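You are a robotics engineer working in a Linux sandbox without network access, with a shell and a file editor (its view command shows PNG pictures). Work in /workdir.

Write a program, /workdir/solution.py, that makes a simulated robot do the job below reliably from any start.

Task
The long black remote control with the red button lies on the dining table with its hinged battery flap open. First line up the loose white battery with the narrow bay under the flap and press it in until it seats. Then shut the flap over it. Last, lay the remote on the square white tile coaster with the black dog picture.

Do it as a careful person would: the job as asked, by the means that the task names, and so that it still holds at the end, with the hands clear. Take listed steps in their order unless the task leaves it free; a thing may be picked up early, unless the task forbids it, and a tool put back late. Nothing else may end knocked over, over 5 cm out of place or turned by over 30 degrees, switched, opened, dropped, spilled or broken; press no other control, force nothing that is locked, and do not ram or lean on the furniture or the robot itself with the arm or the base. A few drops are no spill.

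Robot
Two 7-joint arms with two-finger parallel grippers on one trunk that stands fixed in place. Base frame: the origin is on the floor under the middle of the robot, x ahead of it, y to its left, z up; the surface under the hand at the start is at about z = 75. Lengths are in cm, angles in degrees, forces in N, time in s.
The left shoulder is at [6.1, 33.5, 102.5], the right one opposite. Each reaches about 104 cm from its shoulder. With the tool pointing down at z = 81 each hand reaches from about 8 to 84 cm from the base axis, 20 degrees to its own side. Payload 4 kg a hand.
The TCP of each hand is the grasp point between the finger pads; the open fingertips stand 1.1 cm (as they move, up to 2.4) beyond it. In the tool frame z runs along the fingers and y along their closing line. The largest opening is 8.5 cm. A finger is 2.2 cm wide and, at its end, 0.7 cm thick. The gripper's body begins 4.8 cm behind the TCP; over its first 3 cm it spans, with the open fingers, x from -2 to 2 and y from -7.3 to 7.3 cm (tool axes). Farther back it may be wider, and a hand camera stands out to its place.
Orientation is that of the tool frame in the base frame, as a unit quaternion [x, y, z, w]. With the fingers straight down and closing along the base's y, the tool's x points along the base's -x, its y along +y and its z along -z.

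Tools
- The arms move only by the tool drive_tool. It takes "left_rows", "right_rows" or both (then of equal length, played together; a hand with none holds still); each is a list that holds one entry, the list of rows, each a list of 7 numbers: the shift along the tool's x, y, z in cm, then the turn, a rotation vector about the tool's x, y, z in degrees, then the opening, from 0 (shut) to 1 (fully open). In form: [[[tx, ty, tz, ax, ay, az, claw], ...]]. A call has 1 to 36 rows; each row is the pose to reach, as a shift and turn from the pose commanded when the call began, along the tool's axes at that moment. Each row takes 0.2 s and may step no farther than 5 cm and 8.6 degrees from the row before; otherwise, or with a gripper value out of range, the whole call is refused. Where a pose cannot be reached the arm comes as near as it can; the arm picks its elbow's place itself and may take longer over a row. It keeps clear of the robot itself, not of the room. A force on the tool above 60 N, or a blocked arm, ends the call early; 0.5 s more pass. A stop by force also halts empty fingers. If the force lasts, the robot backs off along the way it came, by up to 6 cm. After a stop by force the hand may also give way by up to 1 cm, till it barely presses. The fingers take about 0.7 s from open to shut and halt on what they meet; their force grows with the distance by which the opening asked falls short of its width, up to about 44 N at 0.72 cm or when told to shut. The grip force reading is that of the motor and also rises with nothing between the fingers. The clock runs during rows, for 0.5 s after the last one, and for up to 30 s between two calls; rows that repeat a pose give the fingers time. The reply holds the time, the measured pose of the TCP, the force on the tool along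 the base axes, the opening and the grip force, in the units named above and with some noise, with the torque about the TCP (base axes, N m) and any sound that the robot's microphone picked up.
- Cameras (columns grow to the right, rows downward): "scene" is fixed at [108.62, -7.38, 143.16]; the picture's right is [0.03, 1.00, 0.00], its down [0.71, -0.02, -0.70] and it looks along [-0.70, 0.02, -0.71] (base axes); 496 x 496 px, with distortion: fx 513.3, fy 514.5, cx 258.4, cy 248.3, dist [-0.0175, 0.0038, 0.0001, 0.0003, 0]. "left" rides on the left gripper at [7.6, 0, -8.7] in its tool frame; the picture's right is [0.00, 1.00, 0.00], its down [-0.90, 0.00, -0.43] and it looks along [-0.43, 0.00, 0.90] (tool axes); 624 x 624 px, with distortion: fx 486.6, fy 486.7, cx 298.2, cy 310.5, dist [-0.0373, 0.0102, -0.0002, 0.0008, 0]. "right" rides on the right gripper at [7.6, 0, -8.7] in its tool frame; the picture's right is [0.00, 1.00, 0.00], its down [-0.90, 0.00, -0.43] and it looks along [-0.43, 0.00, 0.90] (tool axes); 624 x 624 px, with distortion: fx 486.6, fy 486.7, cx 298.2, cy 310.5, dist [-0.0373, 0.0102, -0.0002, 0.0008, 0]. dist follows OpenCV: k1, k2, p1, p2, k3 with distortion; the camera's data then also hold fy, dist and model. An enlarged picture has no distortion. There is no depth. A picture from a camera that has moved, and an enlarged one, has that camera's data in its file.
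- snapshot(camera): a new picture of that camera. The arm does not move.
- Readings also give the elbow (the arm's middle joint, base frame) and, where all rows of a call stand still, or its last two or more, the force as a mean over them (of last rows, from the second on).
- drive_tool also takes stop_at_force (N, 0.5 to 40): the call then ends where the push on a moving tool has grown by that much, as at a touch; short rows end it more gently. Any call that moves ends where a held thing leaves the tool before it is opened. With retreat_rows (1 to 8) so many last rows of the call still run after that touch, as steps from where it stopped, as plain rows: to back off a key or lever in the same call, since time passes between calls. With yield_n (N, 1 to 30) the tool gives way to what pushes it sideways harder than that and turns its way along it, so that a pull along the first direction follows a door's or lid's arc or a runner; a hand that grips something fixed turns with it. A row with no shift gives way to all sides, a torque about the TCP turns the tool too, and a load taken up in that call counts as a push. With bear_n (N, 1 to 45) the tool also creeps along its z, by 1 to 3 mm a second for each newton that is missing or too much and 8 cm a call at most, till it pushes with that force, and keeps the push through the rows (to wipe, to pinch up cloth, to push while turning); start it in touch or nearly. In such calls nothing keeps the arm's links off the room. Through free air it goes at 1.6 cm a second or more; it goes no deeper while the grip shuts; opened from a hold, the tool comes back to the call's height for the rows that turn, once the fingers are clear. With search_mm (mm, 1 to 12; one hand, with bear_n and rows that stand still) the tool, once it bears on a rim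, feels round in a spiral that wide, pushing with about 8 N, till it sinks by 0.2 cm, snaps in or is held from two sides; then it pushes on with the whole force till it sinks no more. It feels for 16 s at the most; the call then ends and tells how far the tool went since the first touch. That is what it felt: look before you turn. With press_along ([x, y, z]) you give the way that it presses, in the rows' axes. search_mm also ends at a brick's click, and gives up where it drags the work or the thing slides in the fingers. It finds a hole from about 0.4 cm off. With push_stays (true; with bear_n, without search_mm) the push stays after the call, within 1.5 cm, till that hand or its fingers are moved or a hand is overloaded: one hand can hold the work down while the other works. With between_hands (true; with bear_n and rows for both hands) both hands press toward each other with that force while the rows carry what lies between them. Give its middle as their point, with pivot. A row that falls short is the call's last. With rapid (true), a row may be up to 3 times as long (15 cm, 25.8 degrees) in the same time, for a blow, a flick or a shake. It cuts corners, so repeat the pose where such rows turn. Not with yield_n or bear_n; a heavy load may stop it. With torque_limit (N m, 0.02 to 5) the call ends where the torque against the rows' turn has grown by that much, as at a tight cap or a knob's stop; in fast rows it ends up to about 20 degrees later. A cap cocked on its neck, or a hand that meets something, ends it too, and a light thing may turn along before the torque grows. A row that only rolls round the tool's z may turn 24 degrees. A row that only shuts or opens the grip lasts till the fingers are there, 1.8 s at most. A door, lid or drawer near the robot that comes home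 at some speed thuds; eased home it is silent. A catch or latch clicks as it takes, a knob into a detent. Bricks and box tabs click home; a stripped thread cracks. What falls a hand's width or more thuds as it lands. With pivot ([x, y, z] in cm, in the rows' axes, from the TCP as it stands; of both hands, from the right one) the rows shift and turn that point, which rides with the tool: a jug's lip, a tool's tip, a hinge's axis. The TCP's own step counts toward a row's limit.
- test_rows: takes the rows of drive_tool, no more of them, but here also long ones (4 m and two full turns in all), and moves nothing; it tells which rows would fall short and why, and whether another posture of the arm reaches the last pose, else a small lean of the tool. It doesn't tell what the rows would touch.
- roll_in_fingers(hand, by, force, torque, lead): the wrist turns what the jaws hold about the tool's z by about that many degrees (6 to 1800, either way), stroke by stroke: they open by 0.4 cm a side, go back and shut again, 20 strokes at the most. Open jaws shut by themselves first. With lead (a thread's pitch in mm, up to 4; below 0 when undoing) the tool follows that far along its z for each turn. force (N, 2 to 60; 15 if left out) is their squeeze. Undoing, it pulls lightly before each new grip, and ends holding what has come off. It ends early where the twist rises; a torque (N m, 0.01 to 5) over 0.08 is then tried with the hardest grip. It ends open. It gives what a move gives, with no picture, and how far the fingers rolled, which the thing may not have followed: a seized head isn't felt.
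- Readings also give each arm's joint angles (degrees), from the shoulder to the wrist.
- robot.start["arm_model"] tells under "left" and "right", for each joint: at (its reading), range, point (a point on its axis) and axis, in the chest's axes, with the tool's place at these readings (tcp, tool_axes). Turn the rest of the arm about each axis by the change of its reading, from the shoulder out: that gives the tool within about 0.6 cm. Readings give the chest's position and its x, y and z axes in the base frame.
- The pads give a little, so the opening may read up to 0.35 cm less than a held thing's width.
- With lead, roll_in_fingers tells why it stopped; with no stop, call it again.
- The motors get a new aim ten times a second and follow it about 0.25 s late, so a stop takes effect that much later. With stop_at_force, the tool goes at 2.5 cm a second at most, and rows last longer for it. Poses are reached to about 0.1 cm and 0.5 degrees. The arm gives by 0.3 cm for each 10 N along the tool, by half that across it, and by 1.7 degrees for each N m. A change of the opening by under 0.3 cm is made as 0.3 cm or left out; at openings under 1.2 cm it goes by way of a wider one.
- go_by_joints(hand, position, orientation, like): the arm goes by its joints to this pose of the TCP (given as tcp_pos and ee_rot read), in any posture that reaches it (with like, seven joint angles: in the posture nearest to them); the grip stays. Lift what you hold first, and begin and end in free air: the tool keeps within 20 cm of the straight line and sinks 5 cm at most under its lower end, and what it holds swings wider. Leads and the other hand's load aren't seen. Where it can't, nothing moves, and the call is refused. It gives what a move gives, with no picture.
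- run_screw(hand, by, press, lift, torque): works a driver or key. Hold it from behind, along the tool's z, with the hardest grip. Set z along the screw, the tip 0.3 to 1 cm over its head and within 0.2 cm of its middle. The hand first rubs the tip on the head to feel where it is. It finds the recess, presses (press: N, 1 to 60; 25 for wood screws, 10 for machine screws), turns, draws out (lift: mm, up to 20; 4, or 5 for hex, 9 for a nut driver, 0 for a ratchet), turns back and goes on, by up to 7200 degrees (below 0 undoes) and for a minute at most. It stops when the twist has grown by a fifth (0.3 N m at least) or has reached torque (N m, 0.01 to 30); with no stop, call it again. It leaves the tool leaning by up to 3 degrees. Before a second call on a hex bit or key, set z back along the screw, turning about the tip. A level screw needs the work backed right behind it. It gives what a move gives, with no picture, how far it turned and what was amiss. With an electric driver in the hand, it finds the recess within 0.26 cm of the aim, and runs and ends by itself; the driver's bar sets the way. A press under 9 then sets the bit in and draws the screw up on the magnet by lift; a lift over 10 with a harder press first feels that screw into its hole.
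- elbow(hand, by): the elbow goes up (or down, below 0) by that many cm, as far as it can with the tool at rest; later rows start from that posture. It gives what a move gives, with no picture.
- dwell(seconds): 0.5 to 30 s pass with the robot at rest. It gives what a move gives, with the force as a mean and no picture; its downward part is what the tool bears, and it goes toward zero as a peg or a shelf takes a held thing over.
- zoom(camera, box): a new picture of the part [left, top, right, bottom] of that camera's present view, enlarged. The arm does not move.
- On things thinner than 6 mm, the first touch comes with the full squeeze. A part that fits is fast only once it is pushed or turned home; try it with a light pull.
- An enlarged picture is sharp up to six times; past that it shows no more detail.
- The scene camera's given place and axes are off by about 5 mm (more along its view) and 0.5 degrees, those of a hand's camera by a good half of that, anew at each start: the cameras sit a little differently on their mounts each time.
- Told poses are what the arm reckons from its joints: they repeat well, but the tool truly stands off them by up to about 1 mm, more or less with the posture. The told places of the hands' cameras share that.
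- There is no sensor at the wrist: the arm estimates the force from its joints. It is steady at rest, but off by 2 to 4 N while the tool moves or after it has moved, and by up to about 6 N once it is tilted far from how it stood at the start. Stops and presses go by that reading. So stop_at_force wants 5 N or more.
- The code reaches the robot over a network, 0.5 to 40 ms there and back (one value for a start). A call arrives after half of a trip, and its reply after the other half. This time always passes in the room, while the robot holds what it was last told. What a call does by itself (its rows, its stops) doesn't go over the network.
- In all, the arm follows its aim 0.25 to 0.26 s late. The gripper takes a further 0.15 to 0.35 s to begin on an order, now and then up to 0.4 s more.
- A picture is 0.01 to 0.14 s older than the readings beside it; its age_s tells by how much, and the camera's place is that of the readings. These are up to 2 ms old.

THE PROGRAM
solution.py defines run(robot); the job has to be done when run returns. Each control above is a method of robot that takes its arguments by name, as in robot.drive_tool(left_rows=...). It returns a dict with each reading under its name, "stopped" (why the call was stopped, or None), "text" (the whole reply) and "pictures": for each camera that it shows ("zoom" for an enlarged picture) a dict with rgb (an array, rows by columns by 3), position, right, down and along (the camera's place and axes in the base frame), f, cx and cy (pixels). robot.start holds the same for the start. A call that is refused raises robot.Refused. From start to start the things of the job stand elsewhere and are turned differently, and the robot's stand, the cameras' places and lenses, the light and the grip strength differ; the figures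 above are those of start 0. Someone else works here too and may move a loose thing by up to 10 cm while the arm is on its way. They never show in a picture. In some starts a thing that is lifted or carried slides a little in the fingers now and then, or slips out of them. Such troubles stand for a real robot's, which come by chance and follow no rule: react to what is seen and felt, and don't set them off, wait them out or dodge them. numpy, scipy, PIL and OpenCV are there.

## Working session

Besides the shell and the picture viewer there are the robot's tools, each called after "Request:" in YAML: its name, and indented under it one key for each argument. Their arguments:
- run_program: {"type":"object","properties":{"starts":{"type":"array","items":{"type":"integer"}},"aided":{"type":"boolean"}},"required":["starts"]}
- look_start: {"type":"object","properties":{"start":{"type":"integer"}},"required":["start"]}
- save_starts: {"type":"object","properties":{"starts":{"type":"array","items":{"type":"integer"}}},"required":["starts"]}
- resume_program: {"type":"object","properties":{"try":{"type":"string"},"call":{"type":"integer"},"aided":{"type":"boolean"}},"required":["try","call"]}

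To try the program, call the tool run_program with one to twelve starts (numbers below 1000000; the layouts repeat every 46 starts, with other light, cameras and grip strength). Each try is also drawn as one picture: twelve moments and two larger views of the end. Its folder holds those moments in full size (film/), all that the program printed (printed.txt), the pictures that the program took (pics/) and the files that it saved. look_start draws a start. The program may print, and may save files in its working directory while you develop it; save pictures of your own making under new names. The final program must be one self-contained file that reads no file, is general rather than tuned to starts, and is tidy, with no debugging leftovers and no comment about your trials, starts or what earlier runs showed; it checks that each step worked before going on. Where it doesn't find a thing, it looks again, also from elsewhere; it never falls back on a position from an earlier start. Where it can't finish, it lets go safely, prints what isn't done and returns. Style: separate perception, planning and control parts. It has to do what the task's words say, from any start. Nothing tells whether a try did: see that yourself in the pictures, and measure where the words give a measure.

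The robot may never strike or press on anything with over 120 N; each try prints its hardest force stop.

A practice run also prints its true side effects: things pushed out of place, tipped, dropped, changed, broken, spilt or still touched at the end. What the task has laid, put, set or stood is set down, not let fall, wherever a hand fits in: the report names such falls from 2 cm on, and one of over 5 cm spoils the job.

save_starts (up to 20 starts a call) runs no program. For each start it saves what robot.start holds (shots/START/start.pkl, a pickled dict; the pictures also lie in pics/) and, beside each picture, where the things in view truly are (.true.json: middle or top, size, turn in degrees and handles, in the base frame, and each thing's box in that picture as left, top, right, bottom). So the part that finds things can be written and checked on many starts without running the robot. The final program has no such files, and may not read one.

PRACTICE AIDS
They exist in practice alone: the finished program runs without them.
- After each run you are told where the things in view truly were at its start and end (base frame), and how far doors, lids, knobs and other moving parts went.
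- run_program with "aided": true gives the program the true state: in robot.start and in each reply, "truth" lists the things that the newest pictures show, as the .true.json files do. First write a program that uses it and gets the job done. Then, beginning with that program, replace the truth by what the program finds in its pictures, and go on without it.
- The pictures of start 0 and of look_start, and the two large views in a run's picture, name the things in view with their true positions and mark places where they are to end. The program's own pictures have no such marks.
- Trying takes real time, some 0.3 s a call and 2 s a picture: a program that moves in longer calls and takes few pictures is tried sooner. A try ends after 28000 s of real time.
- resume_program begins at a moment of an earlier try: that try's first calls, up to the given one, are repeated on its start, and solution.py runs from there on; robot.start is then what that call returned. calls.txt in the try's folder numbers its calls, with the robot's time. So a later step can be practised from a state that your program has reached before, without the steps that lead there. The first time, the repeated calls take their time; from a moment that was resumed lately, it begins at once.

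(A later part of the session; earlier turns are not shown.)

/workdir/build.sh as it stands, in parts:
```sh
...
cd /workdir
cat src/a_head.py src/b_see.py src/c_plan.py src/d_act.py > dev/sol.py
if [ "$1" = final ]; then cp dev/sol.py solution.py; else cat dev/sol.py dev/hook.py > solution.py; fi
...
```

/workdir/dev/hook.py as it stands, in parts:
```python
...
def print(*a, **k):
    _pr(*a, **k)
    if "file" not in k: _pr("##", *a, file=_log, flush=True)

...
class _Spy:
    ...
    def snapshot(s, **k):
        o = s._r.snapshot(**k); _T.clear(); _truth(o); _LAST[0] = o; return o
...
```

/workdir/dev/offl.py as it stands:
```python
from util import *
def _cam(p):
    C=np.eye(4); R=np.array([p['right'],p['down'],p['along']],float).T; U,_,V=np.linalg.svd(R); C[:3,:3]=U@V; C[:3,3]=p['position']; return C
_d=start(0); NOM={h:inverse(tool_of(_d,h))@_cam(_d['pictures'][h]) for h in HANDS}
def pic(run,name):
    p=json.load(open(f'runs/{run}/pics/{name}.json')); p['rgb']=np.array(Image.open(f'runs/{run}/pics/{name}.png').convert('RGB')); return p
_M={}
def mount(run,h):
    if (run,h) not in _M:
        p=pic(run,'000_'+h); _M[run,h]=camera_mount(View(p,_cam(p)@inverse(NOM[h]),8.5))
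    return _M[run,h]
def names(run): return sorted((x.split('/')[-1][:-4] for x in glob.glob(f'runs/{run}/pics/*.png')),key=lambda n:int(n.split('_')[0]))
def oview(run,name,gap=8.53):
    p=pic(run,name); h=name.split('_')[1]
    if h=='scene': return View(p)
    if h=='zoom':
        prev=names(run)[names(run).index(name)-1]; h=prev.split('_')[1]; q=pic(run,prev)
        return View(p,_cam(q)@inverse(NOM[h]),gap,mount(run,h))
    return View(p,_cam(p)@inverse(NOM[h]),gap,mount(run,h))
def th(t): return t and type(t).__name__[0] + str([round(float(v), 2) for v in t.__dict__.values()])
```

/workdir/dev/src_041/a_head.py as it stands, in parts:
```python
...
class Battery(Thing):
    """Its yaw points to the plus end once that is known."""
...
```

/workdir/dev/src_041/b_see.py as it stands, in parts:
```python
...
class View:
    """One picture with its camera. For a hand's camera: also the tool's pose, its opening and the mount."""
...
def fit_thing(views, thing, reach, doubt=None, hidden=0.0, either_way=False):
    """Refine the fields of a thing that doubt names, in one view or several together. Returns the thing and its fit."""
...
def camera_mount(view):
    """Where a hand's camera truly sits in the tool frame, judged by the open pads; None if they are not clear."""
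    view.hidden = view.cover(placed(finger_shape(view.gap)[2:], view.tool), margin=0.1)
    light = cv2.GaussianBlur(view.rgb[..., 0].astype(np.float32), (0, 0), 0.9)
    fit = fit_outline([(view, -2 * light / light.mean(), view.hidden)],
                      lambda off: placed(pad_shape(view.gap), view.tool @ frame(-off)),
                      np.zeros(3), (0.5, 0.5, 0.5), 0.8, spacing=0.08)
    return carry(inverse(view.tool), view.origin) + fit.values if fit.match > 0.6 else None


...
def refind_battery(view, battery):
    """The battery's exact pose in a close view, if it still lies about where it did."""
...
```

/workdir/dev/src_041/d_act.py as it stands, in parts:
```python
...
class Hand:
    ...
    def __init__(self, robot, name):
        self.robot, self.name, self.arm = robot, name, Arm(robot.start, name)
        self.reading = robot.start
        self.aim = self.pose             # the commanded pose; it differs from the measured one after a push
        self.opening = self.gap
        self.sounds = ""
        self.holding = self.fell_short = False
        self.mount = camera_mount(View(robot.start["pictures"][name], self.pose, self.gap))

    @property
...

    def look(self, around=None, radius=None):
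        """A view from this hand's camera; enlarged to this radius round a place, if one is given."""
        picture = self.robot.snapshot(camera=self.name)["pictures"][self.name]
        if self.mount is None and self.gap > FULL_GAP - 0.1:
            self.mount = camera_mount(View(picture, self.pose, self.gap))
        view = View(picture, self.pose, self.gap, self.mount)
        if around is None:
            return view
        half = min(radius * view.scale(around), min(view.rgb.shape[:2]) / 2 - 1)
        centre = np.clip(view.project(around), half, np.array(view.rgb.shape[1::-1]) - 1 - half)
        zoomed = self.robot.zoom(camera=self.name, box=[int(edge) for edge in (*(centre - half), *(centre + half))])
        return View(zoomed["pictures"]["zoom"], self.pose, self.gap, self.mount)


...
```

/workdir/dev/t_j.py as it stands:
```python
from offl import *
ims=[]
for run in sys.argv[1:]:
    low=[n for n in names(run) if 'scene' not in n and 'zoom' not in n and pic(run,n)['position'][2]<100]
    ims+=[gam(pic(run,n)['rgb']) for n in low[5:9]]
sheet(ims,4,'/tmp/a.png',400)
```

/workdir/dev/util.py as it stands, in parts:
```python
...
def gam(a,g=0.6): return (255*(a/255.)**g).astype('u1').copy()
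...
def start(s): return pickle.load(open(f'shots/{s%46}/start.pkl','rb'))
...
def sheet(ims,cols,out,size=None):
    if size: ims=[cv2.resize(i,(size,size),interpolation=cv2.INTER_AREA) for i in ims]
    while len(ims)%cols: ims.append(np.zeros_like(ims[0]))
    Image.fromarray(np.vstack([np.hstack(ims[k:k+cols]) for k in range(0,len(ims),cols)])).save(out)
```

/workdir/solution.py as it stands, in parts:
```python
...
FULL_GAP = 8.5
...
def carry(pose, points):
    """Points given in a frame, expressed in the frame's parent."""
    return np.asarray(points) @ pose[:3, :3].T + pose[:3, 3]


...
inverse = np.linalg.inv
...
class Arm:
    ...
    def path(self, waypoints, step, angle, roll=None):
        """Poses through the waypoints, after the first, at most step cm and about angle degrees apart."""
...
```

```bash
cd /workdir; cat src/c_plan.py
```

```text
# ======================================================================================
# Planning
# ======================================================================================

APPROACH = 9.0                           # a grip is looked at from this far back along the fingers
LEAST_ROOM, AMPLE_ROOM = 0.6, 2.5        # clearance that is needed, and that is enough
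LEAST_RUN_OUT, AMPLE_RUN_OUT = 18, 45    # table that is wanted beyond the bay, for the battery can roll
HIGHEST_LIFT = 4.5                       # things are carried low over the table
EASY = 0.8                               # most strain at a place of our own choosing
BATTERY_BITE = 0.3                       # how far the fingertips go below the battery's axis
BAY_LEAN = 15.0                          # the hand leans away from the open flap by this much
BATTERY_IN_BAY = frame(SEAT, X, BAY_LEAN)
BATTERY_BY_BAY = shifted(BATTERY_IN_BAY, (0.0, -3.4, 1.6))


class Arm:
    """What an arm can reach, from its model."""

    def __init__(self, start, name):
        model = start["arm_model"][name]
        shoulder, elbow, wrist = np.array(model["point"])[[1, 3, 5]]
        self.name = name
        self.shoulder = np.asarray(start["chest position"]) + shoulder @ np.asarray(start["chest axes"])
        self.upper, self.fore, self.hand = (np.linalg.norm(b - a) for a, b in
                                            ((shoulder, elbow), (elbow, wrist), (wrist, model["tcp"])))
        self.span = self.upper + self.fore - 1.5
        self.roll_sign = -np.sign(np.dot(model["axis"][6], np.asarray(model["tool_axes"])[2]))

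    def to_wrist(self, tools):
        return tools[..., :3, 3] - self.hand * tools[..., :3, 2] - self.shoulder

    def azimuth(self, tools):
        line = self.to_wrist(tools)
        return np.degrees(np.arctan2(line[..., 1], line[..., 0]))

    def roll(self, tools):
        """How far the hand is rolled from having its camera on the far side; about what the last joint reads."""
        x, z = tools[..., :3, 0], tools[..., :3, 2]
        level = x + x[..., 2:] / (1 - z[..., 2:]) * (z - Z)
        return wrap(np.degrees(np.arctan2(level[..., 1], level[..., 0])) - self.azimuth(tools))

    def heading(self, tools):
        return self.azimuth(tools) + self.roll(tools)

    def strain(self, tools):
        """0 for a comfortable pose, 1 at the limit of the arm's stretch, roll, wrist bend or reach across the body."""
        line = self.to_wrist(tools)
        stretch = np.linalg.norm(line, axis=-1)
        fold = np.arccos(np.clip((stretch ** 2 + self.fore ** 2 - self.upper ** 2) / (2 * stretch * self.fore), -1, 1))
        pitch, azimuth = np.arcsin(line[..., 2] / stretch) - fold, np.radians(self.azimuth(tools))
        forearm = np.stack([np.cos(pitch) * np.cos(azimuth), np.cos(pitch) * np.sin(azimuth), np.sin(pitch)], -1)
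        bend = np.degrees(np.arccos(np.clip(np.sum(forearm * tools[..., :3, 2], axis=-1), -1, 1)))
        across = -np.sign(self.shoulder[1]) * np.degrees(azimuth)
        return np.maximum(0.0, np.max([1 + (stretch - self.span) / 8, (40 - stretch) / 10, (across - 25) / 45,
                                       (np.abs(self.roll(tools)) - 70) / 70, (bend - 80) / 25], axis=0))

    def within_reach(self, tool):
        """The pose drawn in toward the shoulder as far as needed."""
        line = self.to_wrist(tool)
        excess = max(0.0, 1 - np.sqrt(self.span ** 2 - line[2] ** 2) / np.hypot(*line[:2]))
        return shifted(tool, -excess * line * (1, 1, 0))

    def blend(self, a, b, shares, turned=None, roll=None):
        """Poses part way from a to b, turning the way round that the wrist allows."""
        first = self.azimuth(a) + (self.roll(a) if roll is None else roll)
        last = self.heading(b)
        swing_a, swing_b = (Rotation.from_matrix(pointing(0, heading)[:3, :3].T @ tool[:3, :3]).as_rotvec(degrees=True)
                            for tool, heading in ((a, first), (b, last)))
        return [pointing(a[:3, 3] + share * (b[:3, 3] - a[:3, 3]), first + part * (last - first))
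                @ turn(swing_a + part * (swing_b - swing_a), 1.0)
                for share, part in zip(shares, shares if turned is None else turned)]

    def path(self, waypoints, step, angle, roll=None):
        """Poses through the waypoints, after the first, at most step cm and about angle degrees apart."""
        poses = []
        for a, b in zip(waypoints, waypoints[1:]):
            probe = [a] + self.blend(a, b, np.arange(1, 9) / 8, roll=roll)
            swept = 8 * max(turned_by(p, q) for p, q in zip(probe, probe[1:]))
            count = max(1, int(np.ceil(max(np.linalg.norm(b[:3, 3] - a[:3, 3]) / step, swept / angle))))
            poses += self.blend(a, b, np.arange(1, count + 1) / count, roll=roll)
            roll = None
        return poses


def turned_by(a, b):
    return np.degrees(np.arccos(np.clip((np.trace(a[:3, :3].T @ b[:3, :3]) - 1) / 2, -1, 1)))


@lru_cache(maxsize=None)
def gripper_cloud(gap):
    parts = gripper_shape(gap)
    return np.vstack([cloud(parts[:6], 0.4), cloud(parts[6:], 1.0)])


def nearest(tree, points, radius=0.0):
    """Least clearance, up to AMPLE_ROOM, between the points and balls of this radius round those of a tree."""
    far = AMPLE_ROOM + radius
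    if tree.n:
        points = points[np.all((points > tree.mins - far) & (points < tree.maxes + far), axis=1)]
    if not tree.n or not len(points):
        return AMPLE_ROOM
    return min(far, tree.query(points, distance_upper_bound=far)[0].min()) - radius


def cramped(room):
    """Cost of a small clearance."""
    return (1 - room / AMPLE_ROOM) ** 2 * 2


# ---- ways to hold and press the things -------------------------------------------------

@dataclass(frozen=True, eq=False)
class Grip:
    name: tuple
    hold: np.ndarray                     # the tool in the thing's frame
    opening: float
    width: float
    lift: float                          # how high the thing is carried; 0 to drag it
    cost: float


def body_grips(flap):
    """Across the remote's width, upright or slanted from either end, wherever the flap leaves room."""
    own = cKDTree(cloud(remote_shape(flap), 0.3))
    for along, heading, tilt in itertools.product((1.0, 3.0, 5.0, 6.5, -2.3), (90, -90), (0, 15, 30, 42, 54)):
        hold = backed(pointing((0.0, along, 0.35 + 1.1 * sind(tilt)), heading, tilt), fingertip(REMOTE_WIDTH))
        hand = np.vstack([carry(backed(hold, back), gripper_cloud(FULL_GAP)) for back in (-0.45, 1.5, 3.5, 6.0)])
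        if nearest(own, hand[np.abs(hand[:, 0]) < 4.1]) > 0.8:
            yield Grip(("body", along, heading, tilt), hold, FULL_GAP, REMOTE_WIDTH, 2.5,
                       0.06 * abs(along - 1.0) + 0.012 * tilt)


def flap_grips(flap):
    """A pinch on the open flap's side, to draw in a remote whose body is out of reach."""
    for side, slant in itertools.product((1, -1), (25, 35, 45) if flap > 100 else ()):
        hold = np.eye(4)
        fingers, closing = np.array([side * sind(slant), cosd(slant), 0.0]), -side * Z
        hold[:3] = np.c_[np.cross(closing, fingers), closing, fingers, (-1.5 * side, -3.2, -0.75)]
        yield Grip(("flap", side, slant), backed(flap_frame(flap) @ hold, fingertip(1.7)), 4.3, 1.7, 0.0, 1.5)


@lru_cache(maxsize=None)
def remote_grips(flap):
    return [*body_grips(flap), *flap_grips(flap)]


def battery_grip(heading, tilt=0, lean=0):
    """Upright grips across the battery suit the bay; the others only serve to fetch it."""
    width = BATTERY_LENGTH if heading % 180 else 2 * BATTERY_RADIUS
    bite = BATTERY_BITE + (0.08 if tilt or heading % 180 else 0.0)
    hold = turn(X, lean) @ pointing(0, heading, tilt) @ frame((0.7 * sind(tilt), 0.0, bite - fingertip(width)))
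    return Grip(("battery", heading, tilt, lean), hold, width + 1.4, width, 1.5, 0.02 * tilt + 0.1 * width)


def end_look(end, out, heading, tilt):
    """The open hand in the battery's frame, with its camera this far out from the middle, looking at one end."""
    hold = turn(Z, end) @ pointing((out, 0.0, 19.0), heading, tilt) @ frame(-CAMERA)
    return Grip(("look", end, out, heading, tilt), hold, FULL_GAP, 0.0, 0.0, 0.03 * (14 - out) + 0.004 * tilt)


END_LOOKS = [end_look(end, out, *way)
             for end in (0, 180) for out in (8, 11, 14) for way in ((0, 0), (180, 45), (180, 60))]
UPRIGHT_GRIPS = [battery_grip(heading) for heading in (0, 180)]
BATTERY_GRIPS = [battery_grip(heading, tilt) for heading in (0, 90, 180, 270) for tilt in (0, 20, 35, 50)]


def flap_push(angle, heading):
    """The shut hand in the remote's frame, with the edge of its fingertips on the flap at this angle."""
    return backed(pointing(carry(flap_frame(angle), (0.0, -4.2, 0.0)) + (0.0, 1.1, 0.1), heading), fingertip(0.0))


def behind_flap(heading):
    return backed(pointing((0.0, 2.0, 5.8), heading), fingertip(0.0))


def battery_push(height, heading):
    """The shut hand in the remote's frame, with its fingertips at this height over the bay."""
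    return backed(pointing((0.0, SEAT[1] - 0.2, height), heading), fingertip(0.0))


def pressing_poses(heading):
    return np.array([shifted(behind_flap(heading), 5 * Z), behind_flap(heading), flap_push(60, heading),
                     flap_push(0, heading), battery_push(1.8, heading), battery_push(10.0, heading)])


def bay_poses(grip):
    return np.array([BATTERY_BY_BAY @ grip.hold, BATTERY_IN_BAY @ grip.hold, backed(BATTERY_IN_BAY @ grip.hold, 6.0)])


# ---- choosing the hand, the grip, the place and the way --------------------------------

def viewpoints(arm, thing):
    """Tool poses from which the arm's camera looks down on a thing, the easiest first."""
    place = thing.pose[:3, 3]
    azimuth = arm.azimuth(pointing(place, 0))
    tools = [backed(pointing(place, azimuth + swing, tilt), 30.0) for tilt in (15, 30, 0, 45) for swing in (0, 40, -40)]
    return sorted((tool for tool in tools if arm.strain(tool) <= EASY), key=arm.strain)


def shortlist(goals, costs):
    """Indices of some of the cheapest goals, and of the cheapest in each patch of the table."""
    order = [k for k in np.argsort(costs) if np.isfinite(costs[k])]
    patches = {}
    for k in order:
        patches.setdefault((goals[k].x // 8, goals[k].y // 8, goals[k].yaw // 120), k)
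    return sorted({*order[:21:3], *list(patches.values())[:25]})


@dataclass(frozen=True)
class Plan:
    arm: Arm
    grip: Grip
    route: list                          # tool poses from the grip on
    goal: object = None                  # the thing as it is to lie


class Planner:
    """Plans for one scene. Each kind of plan comes as a series, the cheapest first."""

    def __init__(self, arms, scene, blame, padding):
        """blame holds what speaks against each arm and grip; padding is added round the other things on the table."""
        self.arms, self.scene, self.blame, self.padding = arms, scene, blame, padding
        things = {"remote": scene.remote, "battery": scene.battery, "coaster": scene.coaster}
        self.trees = {name: cKDTree(cloud(thing.shape, 0.4) if thing else np.zeros((0, 3)))
                      for name, thing in things.items()}
        self.trees["clutter"] = cKDTree(scene.clutter)

    def room(self, tool, points, ignore):
        """Clearance of points that ride with the tool, from all but the things named."""
        points = carry(tool, points)
        return min(nearest(tree, points, self.padding if name == "clutter" else 0.0)
                   for name, tree in self.trees.items() if name not in ignore)

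    def hand_room(self, tool, gap, ignore):
        """Clearance of the hand on its way down to a pose."""
        way = [backed(tool, back) for back in (0, 2, 5, APPROACH)] + [shifted(backed(tool, APPROACH), 5 * Z)]
        return min(self.room(pose, gripper_cloud(gap), ignore) for pose in way)

    def grasps(self, thing, grips, ignore):
        """(cost, arm, grip) for each grip that an arm can take on the thing as it lies."""
        options = []
        for arm, grip in itertools.product(self.arms, grips):
            tool = thing.pose @ grip.hold
            strain = arm.strain(np.array([tool, backed(tool, 4.0)])).max()
            blame = self.blame[arm.name, grip.name]
            room = self.hand_room(tool, grip.opening, ignore) if strain <= 1 and blame < 1 else 0.0
            if room >= LEAST_ROOM:
                options.append((grip.cost + strain ** 2 + cramped(room) + blame, arm, grip))
        return sorted(options, key=lambda option: option[0])

    def route(self, arm, grip, load, start, end, lifts, ignore):
        """A low way to carry a load: straight if that is clear, else round or over. (cost, tool poses) or None."""
        points = np.vstack([gripper_cloud(grip.width), load])
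        line = (end[:3, 3] - start[:3, 3]) * (1, 1, 0)
        sideways = np.cross(Z, line) / max(np.linalg.norm(line), 1e-6)
        bends = [(0.5, 0.5, 0), (0.6, 0.0, 0), (1.0, 0.0, 0), (0.4, 1.0, 0)]
        bends += [(share, turned, side * aside) for aside in (6, 12, 18) for side in (1, -1)
                  for share, turned in ((0.5, 0.5), (0.8, 1.0), (0.3, 0.0))]
        best = None
        for lift, (share, turned, aside) in itertools.product(lifts, bends):
            cost = 0.25 * (lift - lifts[0]) + 0.03 * abs(aside) + 0.1 * abs(share - turned)
            if best and cost >= best[0] - 0.05:
                continue
            first, last = (shifted(pose, max(0.0, start[2, 3] + lift - pose[2, 3]) * Z) for pose in (start, end))
            middle = shifted(arm.blend(first, last, [share], [turned])[0], aside * sideways)
            poses = arm.path([first, middle, last, end], 2.0, 12.0)
            if arm.strain(np.array(poses)).max() > 1.03 or on_map(self.scene.inland, middle[:3, 3]) < 2.0 and aside:
                continue
            rooms = np.array(list(itertools.takewhile(lambda room: room >= LEAST_ROOM,
                                                      (self.room(pose, points, ignore) for pose in poses))))
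            cost += 0.15 * cramped(rooms).sum()
            if len(rooms) < len(poses) or best and cost >= best[0]:
                continue
            lowered = (shifted(pose, (start[2, 3] - pose[2, 3]) * Z) for pose in poses)
            cost += min(1.0, 0.2 * sum(self.room(pose, load, ignore) < 1.0 for pose in lowered))
            if best is None or cost < best[0]:
                best = cost, [start, first, middle, last, end]
        return best

    def transfers(self, name, thing, grips, goals, costs):
        """Plans that carry a thing to one of the goals."""
        poses = np.array([goal.pose for goal in goals]).reshape(-1, 4, 4)
        options = []
        for cost, arm, grip in self.grasps(thing, grips, {"remote", "battery", "coaster"} if thing.base else {name}):
            start, ends = thing.pose @ grip.hold, poses @ grip.hold
            strain = arm.strain(ends)
            effort = (np.linalg.norm(poses[:, :2, 3] - thing.pose[:2, 3], axis=1) * 0.015
                      + np.abs(arm.heading(ends) - arm.heading(start)) * 0.003) * (1 if grip.lift else 3)
            total = np.where(strain <= 1, cost + costs + strain ** 2 + effort, np.inf)
            options += [(total[k], arm, grip, goals[k]) for k in shortlist(goals, total)]
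        plans = []
        for cost, arm, grip, goal in sorted(options, key=lambda option: option[0])[:150]:
            while plans and plans[0][0] < cost + 0.3:
                yield plans.pop(0)[1]
            ignore = {name, "coaster"} if goal.base else {name}
            end = goal.pose @ grip.hold
            if self.hand_room(end, grip.opening, ignore) < LEAST_ROOM:
                continue
            load = carry(inverse(thing.pose @ grip.hold), self.trees[name].data)
            lift = grip.lift + max(0.0, goal.base - thing.base)
            lifts = (lift, min(lift + 2.0, HIGHEST_LIFT)) if grip.lift else (0.0,)
            way = self.route(arm, grip, load, thing.pose @ grip.hold, end, lifts, ignore)
            if way:
                plans = sorted(plans + [(cost + way[0], Plan(arm, grip, way[1], goal))], key=lambda entry: entry[0])
        yield from (plan for _, plan in plans)

    def picks(self, grips):
        """The grasps on the battery that there would be with the remote out of the way."""
        return self.grasps(self.scene.battery, grips, {"battery", "remote"})

    def battery_looks(self):
        """Plans that bring a hand's camera to where it sees an end of the battery."""
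        battery = self.scene.battery
        for _, arm, grip in self.grasps(battery, END_LOOKS, {"battery"}):
            tool = battery.pose @ grip.hold
            sight = np.linspace(carry(tool, CAMERA), battery.pose[:3, 3], 60)[:-7]
            if self.room(np.eye(4), sight, {"battery", "coaster"}) > 0.5:
                yield Plan(arm, grip, [tool])

    def supported(self, remote):
        """Does the remote lie flat on the table, with table under the places that get pressed?"""
        return remote.base == 0 and on_map(self.scene.inland, carry(remote.pose, SEAT - 2 * Y)) > 0.5

    def run_out(self, poses):
        """How much table there is, straight on from the open end of a remote at each of these poses."""
        track = np.array([(0.0, -REMOTE_LENGTH / 2 - way, 0.0, 1.0) for way in range(AMPLE_RUN_OUT)])
        on_table = on_map(self.scene.inland, track @ np.swapaxes(poses, -1, -2)) > 0
        return np.logical_and.accumulate(on_table, axis=-1).sum(axis=-1)

    def insertions(self):
        """Plans that take the battery to the bay, with its plus end to the plus contact."""
        remote, battery = self.scene.remote, self.scene.battery
        if not self.supported(remote) or nearest(self.trees["coaster"], self.trees["remote"].data) < 0.3:
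            return
        for _, arm, grip in self.grasps(battery, UPRIGHT_GRIPS, {"battery"}):
            if self.bay_is_free(remote, arm, grip):
                start, (beside, seated, _) = battery.pose @ grip.hold, remote.pose @ bay_poses(grip)
                load = carry(inverse(grip.hold), cloud(BATTERY_SHAPE))
                way = self.route(arm, grip, load, start, beside, (grip.lift, 3.2, HIGHEST_LIFT), {"battery"})
                if way:
                    yield Plan(arm, grip, way[1] + [seated])

    def bay_is_free(self, remote, arm, grip):
        tools = remote.pose @ bay_poses(grip)
        return arm.strain(tools).max() <= 1 and all(
            self.room(tool, gripper_cloud(2.2), {"battery", "remote"}) >= LEAST_ROOM for tool in tools[:3])

    def presses(self, remote=None):
        """Plans that bring a shut hand upright over the bay and the flap."""
        remote = remote or self.scene.remote
        options = []
        for arm, heading in itertools.product(self.arms if self.supported(remote) else (), (90, -90)):
            tools = remote.pose @ pressing_poses(heading)
            grip = Grip(("press", heading), behind_flap(heading), opening=0.0, width=0.0, lift=0.0, cost=0.0)
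            strain, blame = arm.strain(tools).max(), self.blame[arm.name, grip.name]
            room = min(self.room(tool, gripper_cloud(0.0), {"battery", "remote", "coaster"}) for tool in tools)
            if strain <= 1 and blame < 1 and room >= LEAST_ROOM:
                options.append((strain + blame, Plan(arm, grip, list(tools), heading)))
        return [plan for _, plan in sorted(options, key=lambda option: option[0])]

    def layings(self):
        """Plans that lay the remote on the middle of the coaster."""
        remote, goals = self.scene.remote, self.on_coaster()
        grips = [grip for grip in remote_grips(round(remote.flap, -1)) if grip.lift]
        overhang = [np.mean(on_map(self.scene.inland, carry(goal.pose, goal.footprint())) < 0) for goal in goals]
        return self.transfers("remote", remote, grips, goals, 1.5 * np.array(overhang))

    def on_coaster(self):
        coaster = self.scene.coaster
        return [self.scene.remote.laid(coaster.x, coaster.y, yaw, COASTER_HEIGHT) for yaw in range(0, 360, 10)]

    def free_places(self, thing, margins, yaw_step):
        """New places on the bare table for a thing, with a cost for lying near anything."""
        grid = table_grid(0.5, 1.0)
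        room = self.scene.inland - 2.0
        for name, margin in margins.items():
            if self.trees[name].n:
                flat = cKDTree(self.trees[name].data[:, :2])
                room = np.minimum(room, flat.query(grid[..., :2], distance_upper_bound=20.0)[0].clip(0, 20) - margin)
        spots = grid[::2, ::2][room[::2, ::2] > 0]
        spots = spots[np.any([np.linalg.norm(spots - arm.shoulder, axis=1) < arm.span + 12 for arm in self.arms], 0)]
        goals, costs = [], []
        for yaw in range(0, 360, yaw_step):
            least = on_map(room, spots[:, None] + carry(turn(Z, yaw), thing.footprint())).min(axis=1)
            if abs(wrap(yaw - thing.yaw)) < 20:
                least[np.hypot(spots[:, 0] - thing.x, spots[:, 1] - thing.y) < 4] = 0
            goals += [thing.laid(x, y, yaw) for x, y, _ in spots[least > 0]]
            costs += list(0.1 * np.maximum(0, 4 - least[least > 0]))
        return goals, np.array(costs)

    def remote_moves(self, to_insert, to_shut, inward=False):
        """Plans that move the remote to where the steps still to come can be done, or else nearer to there.

        With inward, only places count that suit the bay and have plenty of table beyond it.
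        """
        remote, battery = self.scene.remote, self.scene.battery
        goals, costs = self.free_places(remote, {"clutter": 4.0, "battery": 5.0, "coaster": 2.5}, 15)
        poses = np.array([goal.pose for goal in goals]).reshape(-1, 1, 4, 4)

        def least_strain(choices):
            strain = np.min([arm.strain(poses @ holds).max(axis=1) + cost for arm, holds, cost in choices]
                            or [np.zeros(len(goals))], axis=0)
            return np.where(strain <= EASY, strain ** 2, 3 + np.minimum(strain, 4) / 2)

        ends = np.array([goal.pose for goal in self.on_coaster()])
        finals = [(arm, grip.hold[None], grip.cost) for arm, grip in itertools.product(self.arms, remote_grips(0))
                  if grip.cost < 0.5 and arm.strain(ends @ grip.hold).min() <= EASY]
        costs = costs + least_strain(finals) * (0.5 if to_shut else 1.0)
        if to_shut:
            costs += least_strain([(arm, pressing_poses(heading)[[0, 3]], 0.0)
                                   for arm in self.arms for heading in (90, -90)])
        if to_insert:
            at_bay = least_strain([(arm, bay_poses(grip), 0.0) for _, arm, grip in self.picks(UPRIGHT_GRIPS)])
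            run_out = self.run_out(poses[:, 0])
            costs += at_bay + 0.025 * (AMPLE_RUN_OUT - run_out)
            if inward:
                costs[(at_bay > 1) | (run_out < LEAST_RUN_OUT + 6)] = np.inf
            toward = (battery.pose[:3, 3] - (poses[:, 0] @ BATTERY_BY_BAY)[:, :3, 3]) * (1, 1, 0)
            behind_bay = np.maximum(0, np.sum(toward * poses[:, 0, :3, 1], axis=1))
            costs += 0.025 * np.linalg.norm(toward, axis=1) + 0.03 * behind_bay
        return self.transfers("remote", remote, remote_grips(round(remote.flap / 3) * 3), goals, costs)

    def battery_moves(self):
        """Plans that move the battery to where an upright hand can take it."""
        battery, remote, grips = self.scene.battery, self.scene.remote, BATTERY_GRIPS
        goals, costs = self.free_places(battery, {"clutter": 7.0, "remote": 6.0, "coaster": 4.0}, 30)
        poses = np.array([goal.pose for goal in goals]).reshape(-1, 4, 4)
        strain = np.min([arm.strain(poses @ grip.hold) for arm in self.arms for grip in UPRIGHT_GRIPS], axis=0)
        if battery.base:                 # it lies on the remote: lean away from the flap, and come upright on the way
            lean = BAY_LEAN * np.sign(carry(inverse(battery.pose) @ remote.pose, HINGE)[1])
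            grips = [battery_grip(heading, tilt, lean) for heading in (0, 180) for tilt in (0, 20, 35)]
            goals = [replace(goal, tilt_x=-lean) for goal in goals]
        return self.transfers("battery", battery, grips, goals, np.where(strain <= EASY, costs + strain, np.inf))
```

```bash
cd /workdir; cat > dev/t_k.py <<'EOF'
from offl import *
run='042_start162'
ims=[gam(pic(run,n)['rgb'],0.8) for n in ['012_left','017_scene','035_right','062_left','067_scene','436_scene']]
sheet(ims,3,'/tmp/a.png',520)
EOF
PYTHONPATH=dev:$PYTHONPATH python3 dev/t_k.py
```

```text
(no output)
```

View /tmp/a.png

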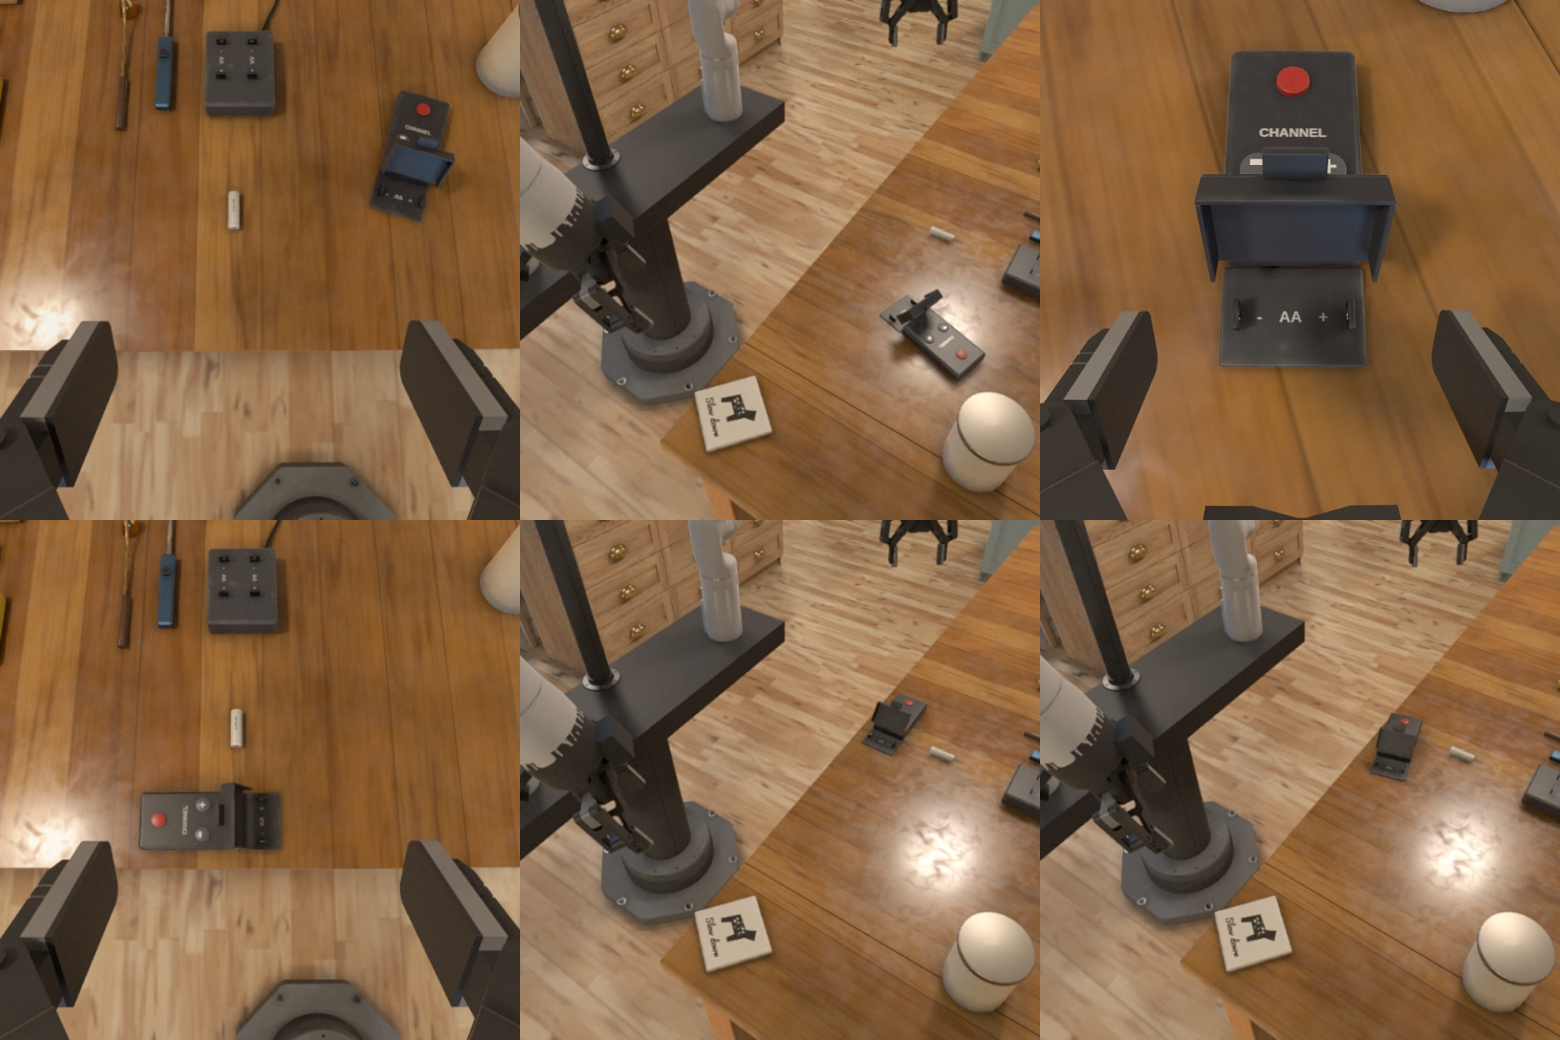

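```bash
cd /workdir; cat > /tmp/ed.py <<'EOF'
import sys; sys.path.insert(0,'/workdir/dev'); from sub import sub
sub('b_see.py',
('''    return carry(inverse(view.tool), view.origin) + fit.values if fit.match > 0.6 else None
''','''    return carry(inverse(view.tool), view.origin) + fit.values if fit.match > 0.5 else None


def most_agreed(places):
    """The estimate of a place that lies nearest to the others; of two, the later. None if there are none."""
    return min(reversed(places), key=lambda one: sum(np.linalg.norm(one - other) for other in places), default=None)
'''))
sub('d_act.py',
('''        self.mount = camera_mount(View(robot.start["pictures"][name], self.pose, self.gap))
''','''        self.mounts = []                 # the camera's place, judged from several pictures: dark things can mislead one
        self.view_of(robot.start["pictures"][name])
'''),
('''    def look(self, around=None, radius=None):
        """A view from this hand's camera; enlarged to this radius round a place, if one is given."""
        picture = self.robot.snapshot(camera=self.name)["pictures"][self.name]
        if self.mount is None and self.gap > FULL_GAP - 0.1:
            self.mount = camera_mount(View(picture, self.pose, self.gap))
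        view = View(picture, self.pose, self.gap, self.mount)
''','''    def view_of(self, picture):
        """A picture from this hand's camera as a view. The first few with open fingers tell where the camera sits."""
        if len(self.mounts) < 5 and self.gap > FULL_GAP - 0.1:
            mount = camera_mount(View(picture, self.pose, self.gap))
            if mount is not None:
                self.mounts.append(mount)
        return View(picture, self.pose, self.gap, most_agreed(self.mounts))

    def look(self, around=None, radius=None):
        """A view from this hand's camera; enlarged to this radius round a place, if one is given."""
        view = self.view_of(self.robot.snapshot(camera=self.name)["pictures"][self.name])
'''),
('''        return View(zoomed["pictures"]["zoom"], self.pose, self.gap, self.mount)
''','''        return View(zoomed["pictures"]["zoom"], self.pose, self.gap, most_agreed(self.mounts))
'''))
EOF
python3 /tmp/ed.py; grep -n "\.mount\b" src/* build.sh dev/hook* 2>/dev/null; cat build.sh; ./build.sh final; awk 'length>120' solution.py; python3 -m pyflakes solution.py 2>&1 | head; diff dev/final_041.py solution.py
```

```text
#!/bin/bash
cd /workdir
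cat src/a_head.py src/b_see.py src/c_plan.py src/d_act.py > dev/sol.py
if [ "$1" = final ]; then cp dev/sol.py solution.py; else cat dev/sol.py dev/hook.py > solution.py; fi
python3 -c "import ast;ast.parse(open('solution.py').read())"
python3.13: No module named pyflakes
498c498,503
<     return carry(inverse(view.tool), view.origin) + fit.values if fit.match > 0.6 else None
---
>     return carry(inverse(view.tool), view.origin) + fit.values if fit.match > 0.5 else None
> 
> 
> def most_agreed(places):
>     """The estimate of a place that lies nearest to the others; of two, the later. None if there are none."""
>     return min(reversed(places), key=lambda one: sum(np.linalg.norm(one - other) for other in places), default=None)
1318c1323,1324
<         self.mount = camera_mount(View(robot.start["pictures"][name], self.pose, self.gap))
---
>         self.mounts = []                 # the camera's place, judged from several pictures: dark things can mislead one
>         self.view_of(robot.start["pictures"][name])
1453a1460,1467
>     def view_of(self, picture):
>         """A picture from this hand's camera as a view. The first few with open fingers tell where the camera sits."""
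>         if len(self.mounts) < 5 and self.gap > FULL_GAP - 0.1:
>             mount = camera_mount(View(picture, self.pose, self.gap))
>             if mount is not None:
>                 self.mounts.append(mount)
>         return View(picture, self.pose, self.gap, most_agreed(self.mounts))
> 
1456,1459c1470
<         picture = self.robot.snapshot(camera=self.name)["pictures"][self.name]
<         if self.mount is None and self.gap > FULL_GAP - 0.1:
<             self.mount = camera_mount(View(picture, self.pose, self.gap))
<         view = View(picture, self.pose, self.gap, self.mount)
---
>         view = self.view_of(self.robot.snapshot(camera=self.name)["pictures"][self.name])
1465c1476
<         return View(zoomed["pictures"]["zoom"], self.pose, self.gap, self.mount)
---
>         return View(zoomed["pictures"]["zoom"], self.pose, self.gap, most_agreed(self.mounts))
```

```bash
cd /workdir; cat > dev/t_m.py <<'EOF'
from offl import *
from offl import _cam
res=pickle.load(open('/tmp/mounts.pkl','rb'))
worst=[]
for (run,h),E in res.items():
    med=np.median([e for e,m in E],axis=0); got=[]; errs=[]
    for e,m in E:
        if m>0.5: got.append(e)
        a=most_agreed(got); errs.append(np.nan if a is None else np.linalg.norm(a-med))
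    worst.append(errs[1:])
worst=np.array(worst); print('after 2,3,4 pictures: none',np.isnan(worst).sum(0),'worst',np.nanmax(worst,0).round(3))
run='042_start162'; h='left'
ms=[camera_mount(View(pic(run,n),_cam(pic(run,n))@inverse(NOM[h]),8.5)) for n in ['000_left','012_left']]
m=most_agreed(ms); b=Battery(73.1,20.0,180.0)
for n in ['072_left','092_left','094_left','122_left','146_left','171_left']:
    p=pic(run,n); v=View(p,_cam(p)@inverse(NOM[h]),2.8,m); f,fit=fit_thing([v],b,1.2); print(n,th(refind_battery(v,b)),round(fit.match,2))
EOF
PYTHONPATH=dev:$PYTHONPATH python3 dev/t_m.py; PYTHONPATH=dev:$PYTHONPATH python3 dev/t_j.py 042_start165; cat src/a_head.py
```

```text
after 2,3,4 pictures: none [0 0 0] worst [0.069 0.033 0.015]
072_left B[72.96, 19.87, 180.04, 0.0, 0.0, 0.0] 0.97
092_left B[72.97, 19.89, 180.03, 0.0, 0.0, 0.0] 0.97
094_left B[72.97, 19.9, 180.05, 0.0, 0.0, 0.0] 0.97
122_left B[72.96, 19.89, 180.17, 0.0, 0.0, 0.0] 0.97
146_left B[73.05, 19.79, 180.07, 0.0, 0.0, 0.0] 0.97
171_left B[72.96, 19.87, 180.16, 0.0, 0.0, 0.0] 0.97
"""Seat the loose battery in the remote control, shut its flap and lay the remote on the coaster.

The file has four parts: shapes and geometry, perception, planning and control.
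Lengths are in cm, angles in degrees, forces in N; places are in the robot's base frame.
"""
import itertools
from collections import Counter
from contextlib import suppress
from dataclasses import dataclass, replace
from functools import cached_property, lru_cache

import cv2
import numpy as np
from scipy import ndimage
from scipy.spatial import cKDTree
from scipy.spatial.transform import Rotation

# ======================================================================================
# Shapes and geometry
# ======================================================================================

HANDS = ("left", "right")
X, Y, Z = np.eye(3)
TABLE_Z = 75.0
FULL_GAP = 8.5
CAMERA = np.array([7.6, 0.0, -8.7])      # a hand's camera in the tool frame

# The remote's frame: origin under its middle, x across it toward the bay's plus contact,
# y along it toward the red button, z up.
REMOTE_WIDTH = 7.2
REMOTE_LENGTH = 17.5
RED_BUTTON = np.array([0.0, 6.3, 2.3])
HINGE = np.array([0.0, -3.95, 2.2])
SEAT = np.array([0.0, -6.21, 1.1])       # middle of the seated battery
PLATE_HEIGHT = 0.4                       # the floor of the bay
FLAP_OPEN = 118.0

# The battery's frame: origin at its middle, x toward its plus end.
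BATTERY_RADIUS = 0.7
BATTERY_LENGTH = 4.9
NUB_LENGTH = 0.08

COASTER_SIDE = 10.0
COASTER_HEIGHT = 0.8


class Trouble(Exception):
    """A step could not be carried out as planned."""
    blame = 0.5                          # how much this speaks against the grip that was used


class Slip(Trouble):
    blame = 0.15


def sind(angle):
    return np.sin(np.radians(angle))


def cosd(angle):
    return np.cos(np.radians(angle))


def wrap(angle):
    return (angle + 180.0) % 360.0 - 180.0


def frame(place=(0.0, 0.0, 0.0), axis=Z, angle=0.0):
    """4 x 4 pose: turned by angle about axis, with its origin at place."""
    pose = np.eye(4)
    pose[:3, :3] = cv2.Rodrigues(np.radians(angle) * np.asarray(axis, float))[0]
    pose[:3, 3] = place
    return pose


def turn(axis, angle):
    return frame(axis=axis, angle=angle)


def shifted(pose, step):
    """The pose moved by a step along the base axes."""
    return frame(step) @ pose


def carry(pose, points):
    """Points given in a frame, expressed in the frame's parent."""
    return np.asarray(points) @ pose[:3, :3].T + pose[:3, 3]


def backed(tool, distance):
    """A tool pose drawn back along its fingers."""
    return tool @ frame(-distance * Z)


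def pointing(place, heading, tilt=0.0):
    """Tool pose with the fingers down and the camera toward heading; tilt swings the fingers that way too."""
    return frame(place, Z, heading) @ turn(X, 180.0) @ turn(Y, tilt)


inverse = np.linalg.inv


def box(xs, ys, zs):
    return np.array(list(itertools.product(xs, ys, zs)), float)


def bevelled_box(xs, ys, zs, bevel):
    inset = [(low + bevel, high - bevel) for low, high in (xs, ys, zs)]
    return np.vstack([box(xs, inset[1], inset[2]), box(inset[0], ys, inset[2]), box(inset[0], inset[1], zs)])


def cylinder(radius, xs, sides=24):
    return np.array([[x, radius * cosd(a), radius * sind(a)] for x in xs for a in np.arange(sides) * 360 / sides])


def flap_frame(angle):
    """The flap in the remote's frame: origin on the hinge, -y along the flap, z out of its top."""
    return frame(HINGE, X, -angle)


def remote_shape(flap):
    """Shapes are lists of convex parts, each given by its corners."""
    width = (-REMOTE_WIDTH / 2, REMOTE_WIDTH / 2)
    body = bevelled_box(width, (-3.75, 8.75), (0.0, 2.0), 0.25)
    plate = box(width, (-8.7, -3.5), (0.0, PLATE_HEIGHT))
    tabs = [box(xs, (-6.9, -5.52), (PLATE_HEIGHT, 1.5)) for xs in ((-2.9, -2.6), (2.6, 2.9))]
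    shell = np.vstack([box(width, (-4.85, -0.15), (0.1,)), box(width, (-4.8, -0.48), (-1.6,))])
    lip = box((-1.25, 1.25), (-5.9, -4.7), (-0.45, -0.1))
    return [body, plate, *tabs, carry(flap_frame(flap), shell), carry(flap_frame(flap), lip)]


BATTERY_SHAPE = [cylinder(BATTERY_RADIUS + 0.01, (-BATTERY_LENGTH / 2, BATTERY_LENGTH / 2 - NUB_LENGTH))]
COASTER_SHAPE = [box(*[(-COASTER_SIDE / 2, COASTER_SIDE / 2)] * 2, (0.0, COASTER_HEIGHT))]


def fingertip(gap):
    """How far the fingertips stand beyond the TCP at this opening."""
    return float(np.interp(gap, (0.0, 1.4, 2.6, 5.08, 7.32, 8.5), (2.42, 2.42, 2.37, 2.08, 1.54, 1.1)))


def pad_shape(gap):
    """The two finger pads, in the tool frame."""
    half, tip = gap / 2, fingertip(gap)
    outline = [(1.1, tip - 3.75), (1.1, tip - 0.45), (0.97, tip - 0.13), (0.65, tip)]
    return [np.array([[sign * x, side * y, z] for x, z in outline for sign in (1, -1) for y in (half, half + 0.68)])
            for side in (1, -1)]


def finger_shape(gap):
    """Pads, finger backs and links, in the tool frame."""
    half, tip = gap / 2, fingertip(gap)
    knuckle_y, knuckle_z = np.interp(gap, (0, FULL_GAP), (5.8, 6.6)), np.interp(gap, (0, FULL_GAP), (-6.3, -9.2))
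    back = box((-0.75, 0.75), (half + 0.6, half + 1.35), (tip - 4.4, tip - 0.6))
    joint = box((-1.4, 1.4), (half + 0.3, half + 2.9), (tip - 5.0, tip - 3.8))
    link = np.vstack([box((-1.4, 1.4), (half + 1.9, half + 2.9), (tip - 4.9, tip - 3.9)),
                      box((-1.4, 1.4), (knuckle_y - 0.6, knuckle_y + 0.6), (knuckle_z - 0.6, knuckle_z + 0.6))])
    inner = np.vstack([box((-2, 2), (half + 0.2, half + 1.4), (tip - 5.2, tip - 4.2)),
                       box((-2, 2), (0.7, 1.9), (-8.0,))])
    return pad_shape(gap) + [part * (1, side, 1) for part in (back, joint, link, inner) for side in (1, -1)]


def gripper_shape(gap):
    """The whole hand up to the wrist, in the tool frame."""
    return finger_shape(gap) + [
        box((-2.0, 2.0), (-3.8, 3.8), (-8.0, -4.8)), carry(turn(Y, -90), cylinder(4.6, (-31.0, -8.0), 8)),
        box((-5.3, -3.5), (-2.0, 2.0), (-13.0, -8.5)), box((6.5, 10.2), (-2.2, 2.2), (-11.5, -7.5)),
        box((0.0, 8.7), (-5.0, 5.0), (-17.0, -13.5))]


def placed(shape, pose):
    return [carry(pose, part) for part in shape]


def cloud(shape, spacing=0.5):
    """Points spread over a shape, for distance checks."""
    points = []
    for part in shape:
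        for a, b in itertools.combinations(part, 2):
            points.append(np.linspace(a, b, int(np.linalg.norm(b - a) / spacing) + 2))
    points = np.vstack(points)
    return points[np.unique(np.round(points / spacing), axis=0, return_index=True)[1]]


@dataclass(frozen=True)
class Thing:
    """How a thing lies. Only where it rests on another one is it raised over the table or tilted."""
    x: float
    y: float
    yaw: float
    base: float = 0.0                    # height of its underside's middle over the table
    tilt_x: float = 0.0
    tilt_y: float = 0.0
    origin_height = 0.0

    @property
    def pose(self):
        place = (self.x, self.y, TABLE_Z + self.base + self.origin_height)
        return frame(place, Z, self.yaw) @ turn(Y, self.tilt_y) @ turn(X, self.tilt_x)

    @property
    def shape(self):
        return placed(self.parts, self.pose)

    def laid(self, x, y, yaw, base=0.0):
        return replace(self, x=x, y=y, yaw=yaw, base=base, tilt_x=0.0, tilt_y=0.0)

    def footprint(self, count=5):
        """A grid of points on its underside, in its own frame."""
        spread = [np.linspace(-side / 2, side / 2, count) for side in self.size]
        return box(*spread, (-self.origin_height,))

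    def is_under(self, points, margin=0.0):
        """Which of the points are over its footprint?"""
        return np.all(np.abs(carry(inverse(self.pose), points)[..., :2]) < np.array(self.size) / 2 + margin, axis=-1)


@dataclass(frozen=True)
class Remote(Thing):
    flap: float = FLAP_OPEN
    size = (REMOTE_WIDTH, REMOTE_LENGTH)

    @property
    def parts(self):
        return remote_shape(self.flap)


class Battery(Thing):
    """Its yaw points to the plus end once that is known."""
    size, parts, origin_height = (BATTERY_LENGTH, 2 * BATTERY_RADIUS), BATTERY_SHAPE, BATTERY_RADIUS


class Coaster(Thing):
    size, parts = (COASTER_SIDE, COASTER_SIDE), COASTER_SHAPE


def apart(a, b):
    return float(np.hypot(a.x - b.x, a.y - b.y))


def lies_in_bay(battery, remote):
    """Does the battery lie level and lengthwise between the contacts?"""
    across, along, _ = carry(inverse(remote.pose), battery.pose[:3, 3]) - SEAT
    return (abs(across) < 0.5 and abs(along) < 0.65 and abs(battery.tilt_y) < 8
            and abs(sind(battery.yaw - remote.yaw)) < sind(10))
```

View /tmp/a.png

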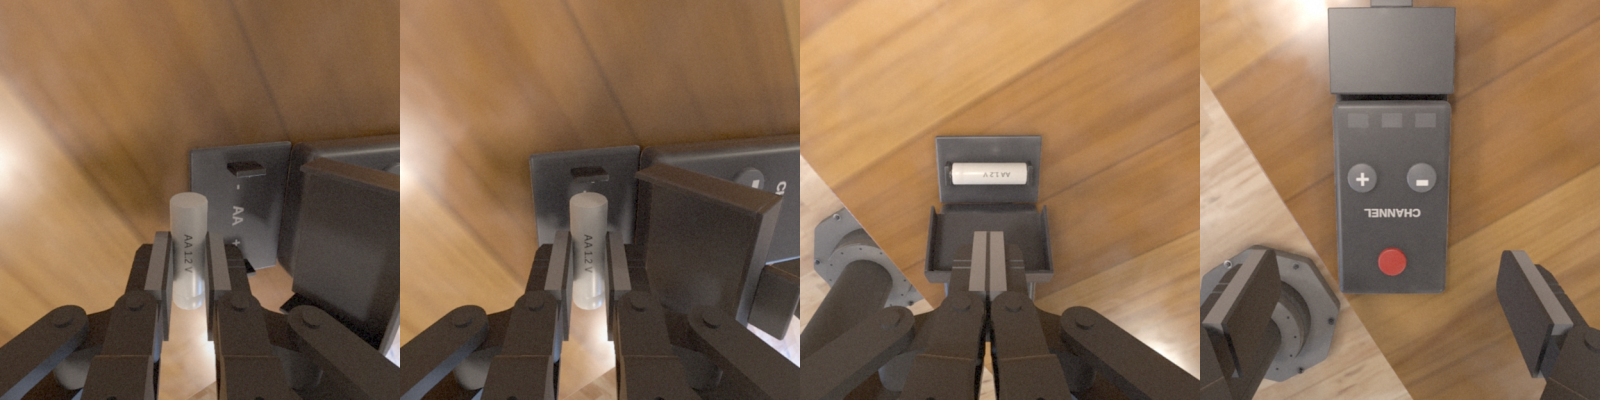

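```bash
cd /workdir; cp solution.py dev/final_043.py; rm -rf dev/src_043; cp -r src dev/src_043; md5sum solution.py
```

```text
042a8bbff5b35147db2bfadb1384e4db  solution.py
```

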